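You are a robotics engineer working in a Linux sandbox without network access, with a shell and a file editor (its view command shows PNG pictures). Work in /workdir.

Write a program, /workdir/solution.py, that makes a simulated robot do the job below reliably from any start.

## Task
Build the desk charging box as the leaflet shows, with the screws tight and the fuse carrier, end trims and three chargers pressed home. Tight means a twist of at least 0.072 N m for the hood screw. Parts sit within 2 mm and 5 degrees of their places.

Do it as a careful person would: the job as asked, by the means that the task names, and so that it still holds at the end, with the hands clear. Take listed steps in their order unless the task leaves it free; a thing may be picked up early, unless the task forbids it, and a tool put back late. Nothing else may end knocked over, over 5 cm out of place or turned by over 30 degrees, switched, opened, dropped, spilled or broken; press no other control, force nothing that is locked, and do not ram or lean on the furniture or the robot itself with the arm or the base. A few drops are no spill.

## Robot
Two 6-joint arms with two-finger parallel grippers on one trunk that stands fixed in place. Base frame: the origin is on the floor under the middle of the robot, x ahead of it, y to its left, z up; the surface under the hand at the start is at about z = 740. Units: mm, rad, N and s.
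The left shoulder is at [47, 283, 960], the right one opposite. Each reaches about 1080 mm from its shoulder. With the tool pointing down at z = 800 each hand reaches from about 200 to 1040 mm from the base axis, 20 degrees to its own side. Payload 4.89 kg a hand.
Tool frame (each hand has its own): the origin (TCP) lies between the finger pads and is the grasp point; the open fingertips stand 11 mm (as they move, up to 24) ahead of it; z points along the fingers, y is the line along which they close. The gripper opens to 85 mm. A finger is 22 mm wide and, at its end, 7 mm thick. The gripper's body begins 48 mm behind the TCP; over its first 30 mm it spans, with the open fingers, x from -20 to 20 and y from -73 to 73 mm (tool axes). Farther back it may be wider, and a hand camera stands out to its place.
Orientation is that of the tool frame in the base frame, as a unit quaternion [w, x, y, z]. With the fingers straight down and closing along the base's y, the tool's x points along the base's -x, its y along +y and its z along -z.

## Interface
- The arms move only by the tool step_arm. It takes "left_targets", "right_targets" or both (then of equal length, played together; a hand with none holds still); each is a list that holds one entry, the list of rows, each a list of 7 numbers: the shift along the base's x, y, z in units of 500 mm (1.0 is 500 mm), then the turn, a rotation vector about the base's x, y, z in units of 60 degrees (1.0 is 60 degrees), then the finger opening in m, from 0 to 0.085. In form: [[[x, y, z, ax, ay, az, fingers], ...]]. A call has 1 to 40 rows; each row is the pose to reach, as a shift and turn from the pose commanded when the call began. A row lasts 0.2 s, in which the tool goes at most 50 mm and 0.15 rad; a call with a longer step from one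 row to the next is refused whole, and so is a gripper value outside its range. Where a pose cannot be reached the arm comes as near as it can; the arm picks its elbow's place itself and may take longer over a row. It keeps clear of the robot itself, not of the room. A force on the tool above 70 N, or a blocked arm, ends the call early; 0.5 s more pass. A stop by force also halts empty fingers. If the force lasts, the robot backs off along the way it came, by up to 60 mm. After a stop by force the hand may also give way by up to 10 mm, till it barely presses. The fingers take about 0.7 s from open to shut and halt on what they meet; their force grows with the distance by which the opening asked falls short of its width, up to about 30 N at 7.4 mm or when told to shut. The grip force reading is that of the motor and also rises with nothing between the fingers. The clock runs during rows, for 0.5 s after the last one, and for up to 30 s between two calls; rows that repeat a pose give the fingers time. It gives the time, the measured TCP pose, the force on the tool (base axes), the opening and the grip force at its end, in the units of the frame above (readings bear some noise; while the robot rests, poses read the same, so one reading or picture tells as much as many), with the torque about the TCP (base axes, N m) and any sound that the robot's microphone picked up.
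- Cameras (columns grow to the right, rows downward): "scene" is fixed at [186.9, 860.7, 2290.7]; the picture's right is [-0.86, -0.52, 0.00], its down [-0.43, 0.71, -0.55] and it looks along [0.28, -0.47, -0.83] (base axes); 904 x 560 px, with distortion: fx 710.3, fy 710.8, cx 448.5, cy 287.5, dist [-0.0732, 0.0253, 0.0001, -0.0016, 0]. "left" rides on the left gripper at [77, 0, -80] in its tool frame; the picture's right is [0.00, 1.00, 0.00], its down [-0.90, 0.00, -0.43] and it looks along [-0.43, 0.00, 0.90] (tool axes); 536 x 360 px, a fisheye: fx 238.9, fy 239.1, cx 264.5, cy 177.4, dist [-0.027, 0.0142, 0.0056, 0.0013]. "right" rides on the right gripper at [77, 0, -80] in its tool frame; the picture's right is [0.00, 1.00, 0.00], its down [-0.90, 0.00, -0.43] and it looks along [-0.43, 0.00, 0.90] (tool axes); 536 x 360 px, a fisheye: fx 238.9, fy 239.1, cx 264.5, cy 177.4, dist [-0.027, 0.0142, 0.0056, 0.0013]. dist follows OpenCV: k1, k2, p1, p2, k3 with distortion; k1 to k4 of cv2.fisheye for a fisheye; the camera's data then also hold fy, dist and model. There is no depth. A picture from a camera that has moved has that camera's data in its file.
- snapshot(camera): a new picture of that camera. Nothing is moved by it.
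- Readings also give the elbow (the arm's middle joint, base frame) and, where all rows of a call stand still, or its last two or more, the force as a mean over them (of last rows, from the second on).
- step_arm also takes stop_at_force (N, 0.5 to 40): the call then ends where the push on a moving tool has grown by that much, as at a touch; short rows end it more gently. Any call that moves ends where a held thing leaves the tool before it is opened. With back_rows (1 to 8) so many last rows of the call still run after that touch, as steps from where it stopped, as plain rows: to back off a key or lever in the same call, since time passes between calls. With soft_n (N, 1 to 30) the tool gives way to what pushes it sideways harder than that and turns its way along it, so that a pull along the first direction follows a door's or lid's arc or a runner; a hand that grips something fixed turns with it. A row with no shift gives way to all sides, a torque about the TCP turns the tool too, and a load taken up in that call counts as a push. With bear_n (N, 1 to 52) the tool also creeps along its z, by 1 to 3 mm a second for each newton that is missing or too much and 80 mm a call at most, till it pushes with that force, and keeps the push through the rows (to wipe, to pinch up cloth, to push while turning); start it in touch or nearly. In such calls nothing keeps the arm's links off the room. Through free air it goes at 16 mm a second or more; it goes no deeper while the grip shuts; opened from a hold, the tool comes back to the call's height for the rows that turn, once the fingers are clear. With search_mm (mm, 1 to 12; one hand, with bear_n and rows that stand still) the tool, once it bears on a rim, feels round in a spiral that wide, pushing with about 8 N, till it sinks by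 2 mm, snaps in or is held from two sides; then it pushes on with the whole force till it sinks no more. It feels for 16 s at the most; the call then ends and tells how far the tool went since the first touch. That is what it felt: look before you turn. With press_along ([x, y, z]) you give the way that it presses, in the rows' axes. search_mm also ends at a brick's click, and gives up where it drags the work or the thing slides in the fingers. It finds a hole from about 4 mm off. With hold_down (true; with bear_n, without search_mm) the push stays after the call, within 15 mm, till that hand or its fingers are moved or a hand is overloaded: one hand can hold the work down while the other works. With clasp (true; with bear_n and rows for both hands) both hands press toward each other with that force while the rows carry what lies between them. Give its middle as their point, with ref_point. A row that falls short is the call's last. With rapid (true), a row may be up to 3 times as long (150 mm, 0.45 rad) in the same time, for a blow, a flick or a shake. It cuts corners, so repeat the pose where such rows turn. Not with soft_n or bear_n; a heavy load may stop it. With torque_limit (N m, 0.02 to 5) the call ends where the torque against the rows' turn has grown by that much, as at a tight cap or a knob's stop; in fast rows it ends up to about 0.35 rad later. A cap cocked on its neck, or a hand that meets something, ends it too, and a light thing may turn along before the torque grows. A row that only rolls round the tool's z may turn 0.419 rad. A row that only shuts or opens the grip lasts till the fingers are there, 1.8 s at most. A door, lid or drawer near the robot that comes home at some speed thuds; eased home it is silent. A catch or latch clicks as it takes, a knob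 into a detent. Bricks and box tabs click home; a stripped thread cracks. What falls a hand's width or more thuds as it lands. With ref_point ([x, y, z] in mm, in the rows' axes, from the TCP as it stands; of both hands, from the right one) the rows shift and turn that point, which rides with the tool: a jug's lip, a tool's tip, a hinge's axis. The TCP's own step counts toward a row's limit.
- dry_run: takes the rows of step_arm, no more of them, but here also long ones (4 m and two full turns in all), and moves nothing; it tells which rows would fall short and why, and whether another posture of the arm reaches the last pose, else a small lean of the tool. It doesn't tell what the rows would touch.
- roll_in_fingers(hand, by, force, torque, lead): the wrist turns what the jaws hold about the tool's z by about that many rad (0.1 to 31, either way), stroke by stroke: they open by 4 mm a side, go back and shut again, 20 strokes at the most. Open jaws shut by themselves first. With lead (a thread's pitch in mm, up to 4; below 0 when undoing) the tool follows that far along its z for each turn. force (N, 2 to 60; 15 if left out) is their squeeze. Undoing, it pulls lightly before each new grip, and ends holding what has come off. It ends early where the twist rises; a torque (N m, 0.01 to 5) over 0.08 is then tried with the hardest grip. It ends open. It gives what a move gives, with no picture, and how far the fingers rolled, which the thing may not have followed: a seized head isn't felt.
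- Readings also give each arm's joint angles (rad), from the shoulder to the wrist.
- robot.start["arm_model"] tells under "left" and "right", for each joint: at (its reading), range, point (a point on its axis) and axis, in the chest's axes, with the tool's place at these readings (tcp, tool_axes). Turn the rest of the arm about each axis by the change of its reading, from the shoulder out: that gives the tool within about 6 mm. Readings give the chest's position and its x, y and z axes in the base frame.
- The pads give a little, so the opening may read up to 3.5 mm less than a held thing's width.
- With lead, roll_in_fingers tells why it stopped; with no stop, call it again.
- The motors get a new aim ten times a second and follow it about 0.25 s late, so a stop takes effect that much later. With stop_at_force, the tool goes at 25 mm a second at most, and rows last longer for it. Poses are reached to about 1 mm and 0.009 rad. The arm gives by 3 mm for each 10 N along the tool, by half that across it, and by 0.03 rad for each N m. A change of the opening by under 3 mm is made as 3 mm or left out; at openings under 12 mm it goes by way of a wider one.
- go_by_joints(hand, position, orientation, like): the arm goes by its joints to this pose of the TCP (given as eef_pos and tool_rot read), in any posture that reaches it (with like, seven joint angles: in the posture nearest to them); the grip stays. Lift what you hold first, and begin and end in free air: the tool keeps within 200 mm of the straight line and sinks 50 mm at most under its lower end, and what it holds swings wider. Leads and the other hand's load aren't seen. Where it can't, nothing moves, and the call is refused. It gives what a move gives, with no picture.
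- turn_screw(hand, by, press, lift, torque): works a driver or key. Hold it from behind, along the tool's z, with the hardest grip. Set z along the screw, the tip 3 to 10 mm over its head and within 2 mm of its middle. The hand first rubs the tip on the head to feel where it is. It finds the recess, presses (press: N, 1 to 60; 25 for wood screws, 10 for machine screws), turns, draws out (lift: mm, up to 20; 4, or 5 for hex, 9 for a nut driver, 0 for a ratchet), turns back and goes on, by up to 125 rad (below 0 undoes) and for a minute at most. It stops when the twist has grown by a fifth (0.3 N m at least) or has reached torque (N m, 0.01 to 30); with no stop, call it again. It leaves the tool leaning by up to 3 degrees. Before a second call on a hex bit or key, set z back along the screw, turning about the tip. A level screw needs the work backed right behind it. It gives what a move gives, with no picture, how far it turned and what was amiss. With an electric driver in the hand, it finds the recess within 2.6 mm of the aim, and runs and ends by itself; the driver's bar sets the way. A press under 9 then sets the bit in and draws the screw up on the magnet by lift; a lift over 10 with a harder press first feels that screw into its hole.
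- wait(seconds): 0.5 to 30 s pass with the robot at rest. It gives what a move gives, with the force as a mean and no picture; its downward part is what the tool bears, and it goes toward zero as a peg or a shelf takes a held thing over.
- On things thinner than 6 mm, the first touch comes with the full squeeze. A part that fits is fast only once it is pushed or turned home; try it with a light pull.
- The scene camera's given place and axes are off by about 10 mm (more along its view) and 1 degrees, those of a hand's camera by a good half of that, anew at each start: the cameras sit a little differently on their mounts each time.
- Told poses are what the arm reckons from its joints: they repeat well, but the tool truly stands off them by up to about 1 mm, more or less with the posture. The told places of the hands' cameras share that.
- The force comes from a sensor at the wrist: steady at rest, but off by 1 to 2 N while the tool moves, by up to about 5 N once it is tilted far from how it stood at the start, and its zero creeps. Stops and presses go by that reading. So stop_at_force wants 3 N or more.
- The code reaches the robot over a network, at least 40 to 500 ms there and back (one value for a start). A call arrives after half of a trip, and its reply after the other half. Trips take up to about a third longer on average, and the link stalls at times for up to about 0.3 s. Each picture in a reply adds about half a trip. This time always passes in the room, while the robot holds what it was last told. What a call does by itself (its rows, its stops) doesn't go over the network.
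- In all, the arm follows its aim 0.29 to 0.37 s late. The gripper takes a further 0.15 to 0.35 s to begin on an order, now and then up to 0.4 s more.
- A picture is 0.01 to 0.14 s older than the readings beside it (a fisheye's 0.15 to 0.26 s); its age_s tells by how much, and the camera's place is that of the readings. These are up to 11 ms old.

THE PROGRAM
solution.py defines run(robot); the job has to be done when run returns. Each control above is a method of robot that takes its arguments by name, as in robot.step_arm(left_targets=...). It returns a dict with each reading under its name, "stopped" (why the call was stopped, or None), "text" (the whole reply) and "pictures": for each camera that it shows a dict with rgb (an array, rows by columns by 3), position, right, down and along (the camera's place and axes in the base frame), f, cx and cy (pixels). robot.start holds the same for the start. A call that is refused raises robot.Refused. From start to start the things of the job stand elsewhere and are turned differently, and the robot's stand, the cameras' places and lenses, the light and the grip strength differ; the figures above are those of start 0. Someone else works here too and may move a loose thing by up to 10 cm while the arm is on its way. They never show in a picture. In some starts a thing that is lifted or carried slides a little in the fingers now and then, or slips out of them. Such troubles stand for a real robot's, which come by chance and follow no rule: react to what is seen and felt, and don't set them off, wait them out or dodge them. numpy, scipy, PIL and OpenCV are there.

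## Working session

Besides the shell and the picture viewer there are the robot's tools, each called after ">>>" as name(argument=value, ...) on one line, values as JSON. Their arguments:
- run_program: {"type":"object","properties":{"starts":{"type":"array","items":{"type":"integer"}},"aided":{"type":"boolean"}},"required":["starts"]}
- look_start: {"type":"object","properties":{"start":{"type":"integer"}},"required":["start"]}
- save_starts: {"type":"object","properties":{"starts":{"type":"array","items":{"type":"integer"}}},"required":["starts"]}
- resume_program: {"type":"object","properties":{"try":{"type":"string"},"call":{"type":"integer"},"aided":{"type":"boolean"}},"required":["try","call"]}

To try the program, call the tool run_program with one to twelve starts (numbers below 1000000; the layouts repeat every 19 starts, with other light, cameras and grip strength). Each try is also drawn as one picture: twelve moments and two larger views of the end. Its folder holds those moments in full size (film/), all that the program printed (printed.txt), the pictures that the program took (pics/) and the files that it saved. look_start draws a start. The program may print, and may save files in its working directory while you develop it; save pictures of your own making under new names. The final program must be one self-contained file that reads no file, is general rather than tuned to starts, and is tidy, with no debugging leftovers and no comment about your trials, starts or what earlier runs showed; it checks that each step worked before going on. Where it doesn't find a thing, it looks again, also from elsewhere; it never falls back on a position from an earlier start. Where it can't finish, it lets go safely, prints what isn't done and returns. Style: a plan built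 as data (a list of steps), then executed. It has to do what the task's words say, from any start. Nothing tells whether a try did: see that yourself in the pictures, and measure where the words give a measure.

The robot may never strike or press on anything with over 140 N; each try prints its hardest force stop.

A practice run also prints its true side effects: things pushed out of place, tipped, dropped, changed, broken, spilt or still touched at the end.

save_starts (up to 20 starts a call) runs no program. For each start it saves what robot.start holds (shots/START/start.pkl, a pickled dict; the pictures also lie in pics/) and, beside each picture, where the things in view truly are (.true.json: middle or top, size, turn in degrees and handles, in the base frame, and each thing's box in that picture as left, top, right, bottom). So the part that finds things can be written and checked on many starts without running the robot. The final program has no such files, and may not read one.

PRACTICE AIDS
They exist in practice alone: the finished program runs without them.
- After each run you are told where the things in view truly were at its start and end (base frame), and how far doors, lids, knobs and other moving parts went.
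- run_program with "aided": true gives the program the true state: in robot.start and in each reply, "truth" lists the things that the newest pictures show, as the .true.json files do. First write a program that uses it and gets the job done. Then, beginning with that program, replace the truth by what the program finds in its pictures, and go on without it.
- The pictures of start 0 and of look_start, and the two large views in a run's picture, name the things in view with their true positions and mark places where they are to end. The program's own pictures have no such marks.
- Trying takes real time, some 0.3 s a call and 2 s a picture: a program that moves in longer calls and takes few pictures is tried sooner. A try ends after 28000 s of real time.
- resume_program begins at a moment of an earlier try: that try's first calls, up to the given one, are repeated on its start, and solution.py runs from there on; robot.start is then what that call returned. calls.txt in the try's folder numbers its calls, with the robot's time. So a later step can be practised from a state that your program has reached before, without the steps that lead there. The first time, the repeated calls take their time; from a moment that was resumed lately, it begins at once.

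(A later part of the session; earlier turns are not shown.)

```bash
cd /workdir; cat src/k_hands.py src/m_fitter.py
```

```text
# ---------------------------------------------------------------- taking, handing over and setting down

IN_FINGERS = (4, 0.2, 4, 0.01, 0.1, 0.01)
ATTITUDES = np.array([pose(rotation) for rotation in Rotation.random(1500, random_state=0).as_matrix()])


@dataclass(eq=False)
class Pick:
    arm: Arm
    grasp: Grasp
    play: float                 # how far each finger stands off while the hand is open
    cost: float
    target: np.ndarray = None   # where the thing is to be set down


def awkwardness(arm, tool):
    joints = arm.solve(tool)
    return (180 - tilt(tool)) / 90 + 0.05 * abs(joints[5]) + 0.3 * (abs(joints[5]) > 2.7) + max(0.0, 0.4 - joints[2])


def cheapest(picks):
    return sorted((pick for pick in picks if pick), key=lambda pick: pick.cost)


class Hands(Eyes):
    """Picks things up, passes them from hand to hand and sets them down."""

    def pick_with(self, arm, grasp, place, obstacles):
        """The way to take a thing that lies at this place with this grasp, or None."""
        tool = place @ grasp.tool
        if tilt(tool) < 105 or not all(self.posture_fits(arm, way, obstacles) for way in (tool, back(tool, 35))):
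            return None
        for play in (7.0, 4.5, 3.0):
            room = swept_hand(grasp.width, play).at(moved(tool, grasp.grounded * 1.5 * Z)).clearance(obstacles, 5)
            if room > 1.5:
                return Pick(arm, grasp, play, grasp.cost + awkwardness(arm, tool) + (7 - play) / 12 + (5 - room) / 12)
        return None

    def hold_with(self, arm, grasp, target, obstacles):
        """The way to set a thing down at the target with this grasp, or None."""
        tool = target @ grasp.tool
        ways = tool, moved(tool, 45 * Z), back(tool, 35)
        if tilt(tool) < 105 or not all(self.posture_fits(arm, way, obstacles) for way in ways):
            return None
        for play in (4.0, 2.5):
            if swept_hand(grasp.width, play).at(tool).clearance(obstacles, 5) > 1.2:
                return Pick(arm, grasp, play, grasp.cost + awkwardness(arm, tool) + (4 - play) / 10, target)
        return None

    def picks(self, thing, obstacles=None):
        obstacles = obstacles or self.obstacles(thing)
        if thing.kind == "screw":
            grasps = head_grasps() if tilt(thing.place) < 30 else screw_grasps(thing.place)
        else:
            grasps = grasps_of(thing.kind)
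        return cheapest(self.pick_with(arm, grasp, thing.place, obstacles) for arm in self.arms for grasp in grasps)

    def holds(self, thing, ways):
        """Of these pairs of grasp and target, those that a hand can manage."""
        obstacles = self.obstacles(thing)
        return cheapest(self.hold_with(arm, grasp, target, obstacles) for arm in self.arms for grasp, target in ways)

    def close_on(self, thing, pick):
        arm, grasp = pick.arm, pick.grasp
        tool = thing.place @ grasp.tool
        nearest = carry(inverse(tool) @ thing.place, thing.shape.bulk.corners())[..., 2].min()
        near = back(tool, min(max(0.0, finger_reach(grasp.width) - nearest) + 6, gap(arm.tool, tool)[0]))
        stopped = arm.slide(near)
        if not stopped:
            arm.settle(near, tool[:3, 2], 0.5 if thing.kind == "screw" else 0.8)
            stopped = arm.feel(back(tool, -6.0 * grasp.grounded), pace=1.5 if thing.kind == "screw" else 5)
        if stopped and gap(arm.tool, tool)[0] > (4.5 if grasp.grounded else 2.5):
            self.back_out(arm, 45)
            raise Trouble(f"the fingers met something on their way to the {thing.kind}")
        if grasp.grounded:
            arm.bear(8)
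        off = (inverse(tool) @ arm.tool)[:3, 3]
        arm.fingers(0)
        if not arm.holds(grasp.width):
            arm.fingers(grasp.width + 2 * pick.play)
            self.back_out(arm, 45)
            raise Trouble(f"the fingers did not close on the {thing.kind}")
        arm.held, arm.grip, arm.width = thing, grasp.tool @ shift(off[0], 0, off[2]), grasp.width
        thing.seat = None

    def take(self, thing, pick):
        arm = pick.arm
        log("take", thing.kind, arm.name, pick.grasp.width, desc(pick.grasp.tool), pick.play)
        arm.asked = min(OPEN, pick.grasp.width + 2 * pick.play)
        tool, obstacles = thing.place @ pick.grasp.tool, self.obstacles(thing)
        ways = (35,) if thing.kind == "screw" else (65, 50, 35)
        self.go(arm, next(back(tool, d) for d in ways if d == 35 or self.posture_fits(arm, back(tool, d), obstacles)))
        self.confirm(thing, self.picture(arm))
        self.close_on(thing, pick)
        self.lift(arm, 35)
        self.check_hold(arm)

    def lift(self, arm, height):
        joints = self.raised(arm, arm.tool, arm.tool[2, 3] + height)
        if joints is not None:
            arm.slide(arm.forward(joints), pace=15)

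    def check_hold(self, arm, view=None):
        """Makes sure that the thing is still in the fingers, and finds how it sits there."""
        thing, view = arm.held, view or self.picture(arm)
        place = view.tool @ inverse(arm.grip)
        if thing.kind == "screw":
            seen = glints(carry(place, (0, 0, 8)), 14, [view], None)
            score, place = fit_screw(place, seen, (2, 0.2, 0.3, 0.01, 0.02, 0.01), view.tool)
        else:
            pads = view.tool @ shift(z=finger_reach(arm.width) - 10)
            moves = displacements(pads, steps(9, 1.5), [0], steps(9, 1.5) + 3, Y, steps(12, 4))
            score, place = hunt(thing.shape, place, [view], None, moves, IN_FINGERS, view.tool)
        log("  in hand %.2f" % score, rel(view.tool @ inverse(arm.grip), place))
        if score > 0.3:
            arm.grip = inverse(place) @ view.tool

    def let_go(self, arm, play):
        thing, arm.held = arm.held, None
        thing.place, thing.views = arm.tool @ inverse(arm.grip), []
        arm.fingers(arm.width + 2 * play)
        self.back_out(arm, 40)

    def back_out(self, arm, distance):
        for way in (distance, 0.75 * distance, 0.5 * distance):
            if arm.solve(back(arm.tool, way)) is not None:
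                return arm.slide(back(arm.tool, way), pace=20)
        return self.lift(arm, distance)

    # ---- from hand to hand

    def meeting(self, thing, giver, grasp, taker):
        """A pose of the thing at which both hands can hold it, or None."""
        held, wanted = grasp.tool, taker.grasp.tool
        giving = Boxes.union([hand_boxes(grasp.width), swept_hand(grasp.width, 4)]).at(held)
        if giving.clearance(swept_hand(taker.grasp.width, 5).at(wanted), 5) < 1.5:
            return None
        obstacles, trials = self.obstacles(thing), []
        pointing = np.array([(ATTITUDES @ tool)[:, :3, 2] for tool in (held, wanted)])
        facing = (pointing[0] - pointing[1])[:, 1] * giver.sign
        for attitude, x in itertools.product(ATTITUDES[(pointing[..., 2].max(0) < 0.42) & (facing > -0.2)], (480, 600)):
            place = moved(attitude, (x, 0, 1000)) @ shift(*-thing.shape.middle)
            tools = (giver, place @ held), (taker.arm, place @ wanted)
            postures = [arm.solve(tool) for arm, tool in tools]
            if all(joints is not None for joints in postures):
                cost = sum(((180 - tilt(tool)) / 90) ** 2 + 0.3 * (joints[4] - np.pi / 2) ** 2 + 0.03 * joints[5] ** 2
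                           for (_, tool), joints in zip(tools, postures))
                trials.append((cost, place, tools, postures))
        for _, place, tools, postures in sorted(trials, key=lambda trial: trial[0])[:60]:
            links = [arm.links(joints) for (arm, _), joints in zip(tools, postures)]
            hands = [hand_boxes(OPEN).at(tool) for _, tool in tools]
            if (links[0].clearance(links[1], 60) > 45
                    and all(a.clearance(b, 30) > 20 for a, b in zip(links, hands[::-1]))
                    and Boxes.union([*hands, thing.shape.bulk.at(place)]).clearance(obstacles) > 25
                    and all(self.posture_fits(arm, back(tool, d), obstacles, 20) for arm, tool in tools for d in (0, 80))):
                return place
        return None

    def hand_over(self, giver, taker, place):
        thing, arm = giver.held, taker.arm
        log("hand over to", taker.grasp.width, desc(taker.grasp.tool), "at", desc(place))
        self.go(giver, place @ giver.grip)
        self.check_hold(giver)
        thing.place = giver.tool @ inverse(giver.grip)
        arm.asked = min(OPEN, taker.grasp.width + 10)
        tool, views = thing.place @ taker.grasp.tool, []
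        roll = -50 * np.sign(arm.solve(tool)[5] + 1e-6)
        for way in (back(tool, 60) @ turn(Z, roll), back(tool, 60), back(tool, 25))[:3 if thing.kind == "screw" else 2]:
            try:
                self.go(arm, way, alone=False)
            except NoWay:
                continue
            views.append(self.picture(arm))
        score, seen = self.adjust(thing, views, None, (3, 3, 3, 0.03, 0.03, 0.03))
        log("  taker sees %.2f" % score, rel(thing.place, seen))
        if score < 0.3 or gap(arm.tool, tool)[0] > 70:
            raise Trouble(f"the other hand does not get at the {thing.kind}")
        thing.place = seen
        self.close_on(thing, Pick(arm, taker.grasp, 5.0, 0.0))
        giver.held = None
        giver.fingers(giver.width + 8)
        self.back_out(giver, 70)
        self.check_hold(arm)

    # ---- getting a thing into the right hold

    def fetch(self, thing, ways):
        """Gets the thing into a hand by one of these pairs of grasp and target. Gives that hold."""
        for _ in range(4):
            self.examine(thing)
            holds, obstacles = self.holds(thing, ways), self.obstacles(thing)
            if not holds:
                raise Trouble(f"no hand has room to set the {thing.kind} in its place")
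            direct = [(self.pick_with(hold.arm, hold.grasp, thing.place, obstacles), hold) for hold in holds]
            direct = [(pick, hold) for pick, hold in direct if pick]
            if direct:
                pick, hold = min(direct, key=lambda pair: pair[0].cost + pair[1].cost)
                self.take(thing, pick)
                return hold
            picks = self.picks(thing)
            pairs = [(pick, hold) for pick in picks[:80] for hold in holds[:60] if pick.arm is not hold.arm]
            for pick, hold in sorted(pairs, key=lambda pair: pair[0].cost + pair[1].cost)[:1500]:
                place = self.meeting(thing, pick.arm, pick.grasp, hold)
                if place is not None:
                    self.take(thing, pick)
                    self.hand_over(pick.arm, hold, place)
                    return hold
            self.free_up(thing, picks)
        raise Trouble(f"the {thing.kind} cannot be got into a useful hold")

    def free_up(self, thing, picks):
        """Moves the thing to a free spot or, where no finger gets at it, moves a part that is in the way."""
        if not picks:
            near = sorted((other for other in self.lying(thing) if other.seat is None and other.kind in PARTS),
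                          key=lambda other: other.shape.bulk.at(other.place).distances(thing.centre).min())[:3]
            blocker = next((other for other in near if self.picks(thing, self.obstacles(thing, other))), None)
            if blocker is None:
                raise Trouble(f"the fingers do not get at the {thing.kind}")
            self.examine(blocker)
            thing, picks = blocker, self.picks(blocker)
        for pick in picks[:12]:
            if self.parking(thing, pick.arm, pick.grasp):
                self.take(thing, pick)
                return self.set_aside(pick.arm)
        raise Trouble(f"there is no way to move the {thing.kind} aside")

    def parking(self, thing, arm, grasp):
        """A hold that lays the thing on a free part of the table, upright if that can be, or None."""
        obstacles = self.obstacles(thing)
        standing = obstacles.only(obstacles.corners()[..., 2].max(1) > TABLE + 1)
        spots = grid(np.arange(self.front + 70, 900, 30), np.arange(-540, 541, 30), [TABLE + 10]).reshape(-1, 3)
        room = standing.distances(spots).min(1)
        handy = np.linalg.norm(spots - (560, -300 * arm.sign, TABLE), axis=1) + 4 * np.maximum(0, 110 - room)
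        spots = spots[room > 65][np.argsort(handy[room > 65])]
        if thing.kind == "screw":
            rests = [DOWN @ inverse(grasp.tool) if abs(grasp.slant - 90) < 45 else turn(Y, 120)]
        else:
            rests = sorted(map(pose, CUBE_TURNS), key=lambda rest: 30 * (tilt(rest) > 1) - tilt(rest @ grasp.tool))
            rests = [rest for rest in rests if tilt(rest @ grasp.tool) > 115
                     and abs(rest[2, :3]) @ (thing.shape.high - thing.shape.low) < 60]
        for rest, spot, yaw in itertools.product(rests[:8], spots[:40:2], (0, 90, -90, 180)):
            target = turn(Z, yaw - heading(rest @ grasp.tool @ inverse(DOWN))) @ pose(rest[:3, :3])
            corners = thing.shape.bulk.at(target).corners().reshape(-1, 3)
            target[:3, 3] = (*(spot - corners.mean(0))[:2], TABLE + 1.5 * grasp.grounded - corners[:, 2].min())
            if thing.shape.bulk.at(target).clearance(standing, 40) > 35:
                hold = self.hold_with(arm, grasp, target, obstacles)
                if hold:
                    return hold
        return None

    def set_aside(self, arm):
        thing = arm.held
        hold = self.parking(thing, arm, Grasp(arm.grip, arm.width, 0.0, thing.kind == "screw"))
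        if hold is None:
            raise Trouble(f"there is no free spot for the {thing.kind}")
        log("set aside", thing.kind, desc(hold.target))
        tool = hold.target @ arm.grip
        self.go(arm, moved(tool, 30 * Z))
        arm.feel(moved(tool, -8 * Z), pace=4)
        self.let_go(arm, hold.play)


# ---------------------------------------------------------------- putting parts in their places

HOOD_TOP = FLOOR + 39
SCREW_STARTED, SCREW_HOME = 6.3, 12.0   # depths of a screw's tip under the hood's top


class Fitter(Hands):
    """Sets parts on the foot, presses them home and drives the screws."""

    def seat_place(self, seat, mate, view, carried):
        """Where a seat is, going by the whole box and then by the part that takes the new one."""
        if not self.measure_box([view], carried):
            raise Trouble("the box is not where it was")
        if mate is None:
            return self.one("foot").place @ seat
        others = Boxes.union([self.screens(mate), carried])
        place = refine(mate.shape, mate.place, [view], others, (1, 1, 0.1, 0.001, 0.001, 0.01), reaches=(2, 1.5))
        log("  mate", rel(mate.place, place))
        return place @ inverse(mate.seat) @ seat

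    def aim(self, arm, seat, mate, height):
        """Brings the held part to this height over its seat. Gives the tool's pose for the seat."""
        for attempt in range(4):
            view = self.picture(arm)
            self.check_hold(arm, view)
            carried = arm.held.shape.boxes.at(view.tool @ inverse(arm.grip))
            goal = self.seat_place(seat, mate, view, carried) @ arm.grip
            distance = gap(arm.tool, moved(goal, height * Z))[0]
            arm.settle(moved(goal, height * Z))
            if attempt and distance < 1.5:
                break
        return goal

    def lower(self, arm, goal, stiff):
        """Lowers the held part until it rests; a push fit is pushed in. Gives how far it stands above its seat."""
        arm.feel(moved(goal, -4 * Z))
        log("  touch", (arm.tool - goal)[:3, 3].round(1))
        for force in (8, 16, 24, 32) if stiff else (8,):
            arm.bear(force)
            log("  bear", force, (arm.tool - goal)[:3, 3].round(1), arm.force)
        return arm.tool[2, 3] - goal[2, 3]

    def fit(self, thing, seat, mate, depth, stiff):
        foot = self.one("foot")
        ways = [(grasp, foot.place @ seat @ twin) for grasp in grasps_of(thing.kind) if grasp.slant < 31
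                for twin in thing.shape.twins]
        hold = self.fetch(thing, ways)
        arm, turned = hold.arm, inverse(foot.place) @ hold.target
        self.go(arm, moved(hold.target @ arm.grip, (depth + 22) * Z))
        goal = self.aim(arm, turned, mate, depth + 3)
        self.lower(arm, goal, stiff)
        self.let_go(arm, hold.play)
        thing.seat = seat

    def press(self, thing, force, spot=(0, 0)):
        """Presses on a part's top with the shut fingers. Gives how far the top stands above where it belongs."""
        top = self.one("foot").place @ thing.seat @ shift(*spot, thing.shape.high[2])
        ways = [Grasp(turn(Z, yaw) @ shift(z=finger_reach(0)) @ DOWN, 0.0, 0.0) for yaw in range(0, 360, 90)]
        holds = cheapest(self.hold_with(arm, way, moved(top, 2 * Z), self.obstacles(thing)) for arm in self.arms for way in ways)
        if not holds:
            raise Trouble(f"no hand gets at the {thing.kind} to press it")
        arm, tool = holds[0].arm, top @ holds[0].grasp.tool
        arm.asked = 0.0
        self.go(arm, moved(tool, 25 * Z))
        arm.feel(moved(tool, -3 * Z), pace=3)
        log("  press touch", (arm.tool - tool)[:3, 3].round(1))
        arm.send([arm.tool] * 15, bear_n=force)
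        height = arm.tool[2, 3] - tool[2, 3]
        log("  pressed", (arm.tool - tool)[:3, 3].round(1), arm.force)
        self.back_out(arm, 40)
        return height

    # ---- screws

    def find_hole(self, hole, views, others):
        spot = dark_spot(hole, 2.8, views, others)
        log("  hole", None if spot is None else (spot - hole[:3, 3]).round(1))
        return hole if spot is None else pose(hole[:3, :3], spot)

    def start_screw(self, screw, seat):
        """Stands a screw in its hole, far enough in for it to stay upright."""
        foot, mouth = self.one("foot"), shift(*seat[:2, 3], HOOD_TOP)
        outward = turn(Z, 90 * np.sign(seat[1, 3]))
        ways = [(grasp, foot.place @ mouth @ shift(z=-8.3) @ outward @ turn(Z, -np.degrees(np.arctan2(*grasp.tool[1::-1, 3]))))
                for grasp in head_grasps()]
        arm = self.fetch(screw, ways)
        arm, attitude = arm.arm, pose((inverse(foot.place) @ arm.target)[:3, :3])

        def tool_for(point):
            return moved(foot.place @ attitude, point - foot.place[:3, 3]) @ arm.grip

        def look():
            view = self.picture(arm)
            self.check_hold(arm, view)
            return [view], screw.shape.boxes.at(view.tool @ inverse(arm.grip)).grown(0.5)

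        self.go(arm, tool_for(carry(foot.place @ mouth, 14 * Z)))
        views, carried = look()
        if not self.measure_box(views, carried):
            raise Trouble("the box is not where it was")
        hole = self.find_hole(foot.place @ mouth, views, carried)
        beside = carry(hole, (0, 7.5 * np.sign(seat[1, 3]), 0))
        arm.slide(tool_for(beside + 5 * Z), pace=10)
        if not arm.feel(tool_for(beside - 4 * Z), pace=1):
            raise Trouble("the screw's tip does not find the hood")
        log("  probe", (arm.tool - tool_for(beside))[:3, 3].round(1))
        arm.grip = shift(z=(arm.tool - tool_for(beside))[2, 3]) @ arm.grip
        for _ in range(4):
            arm.slide(moved(arm.tool, 5 * Z), pace=5)
            arm.slide(tool_for(carry(hole, 7 * Z)), pace=5)
            hole = self.find_hole(hole, *look())
            goal = tool_for(hole[:3, 3])
            arm.settle(moved(goal, 2 * Z))
            arm.feel(moved(goal, -11 * Z), pace=1)
            log("  touch", (arm.tool - goal)[:3, 3].round(1))
            for _ in range(3):
                if not 1.5 < goal[2, 3] - arm.tool[2, 3] < SCREW_STARTED + 1:
                    break
                axis = arm.tool @ inverse(arm.grip)
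                arm.bear(5, [about(axis, turn(Z, a)) @ arm.tool for a in (0, 0, 0, 8, 16, 24, 16, 8, 0, -8, -16, -24, -16, -8, 0, 0)])
                log("  wiggled", (arm.tool - goal)[:3, 3].round(1), arm.force)
            if goal[2, 3] - arm.tool[2, 3] > SCREW_STARTED:
                self.let_go(arm, 3.0)
                screw.seat = mouth @ shift(z=-8.3)
                return
        raise Trouble("the screw does not go into its hole")
```

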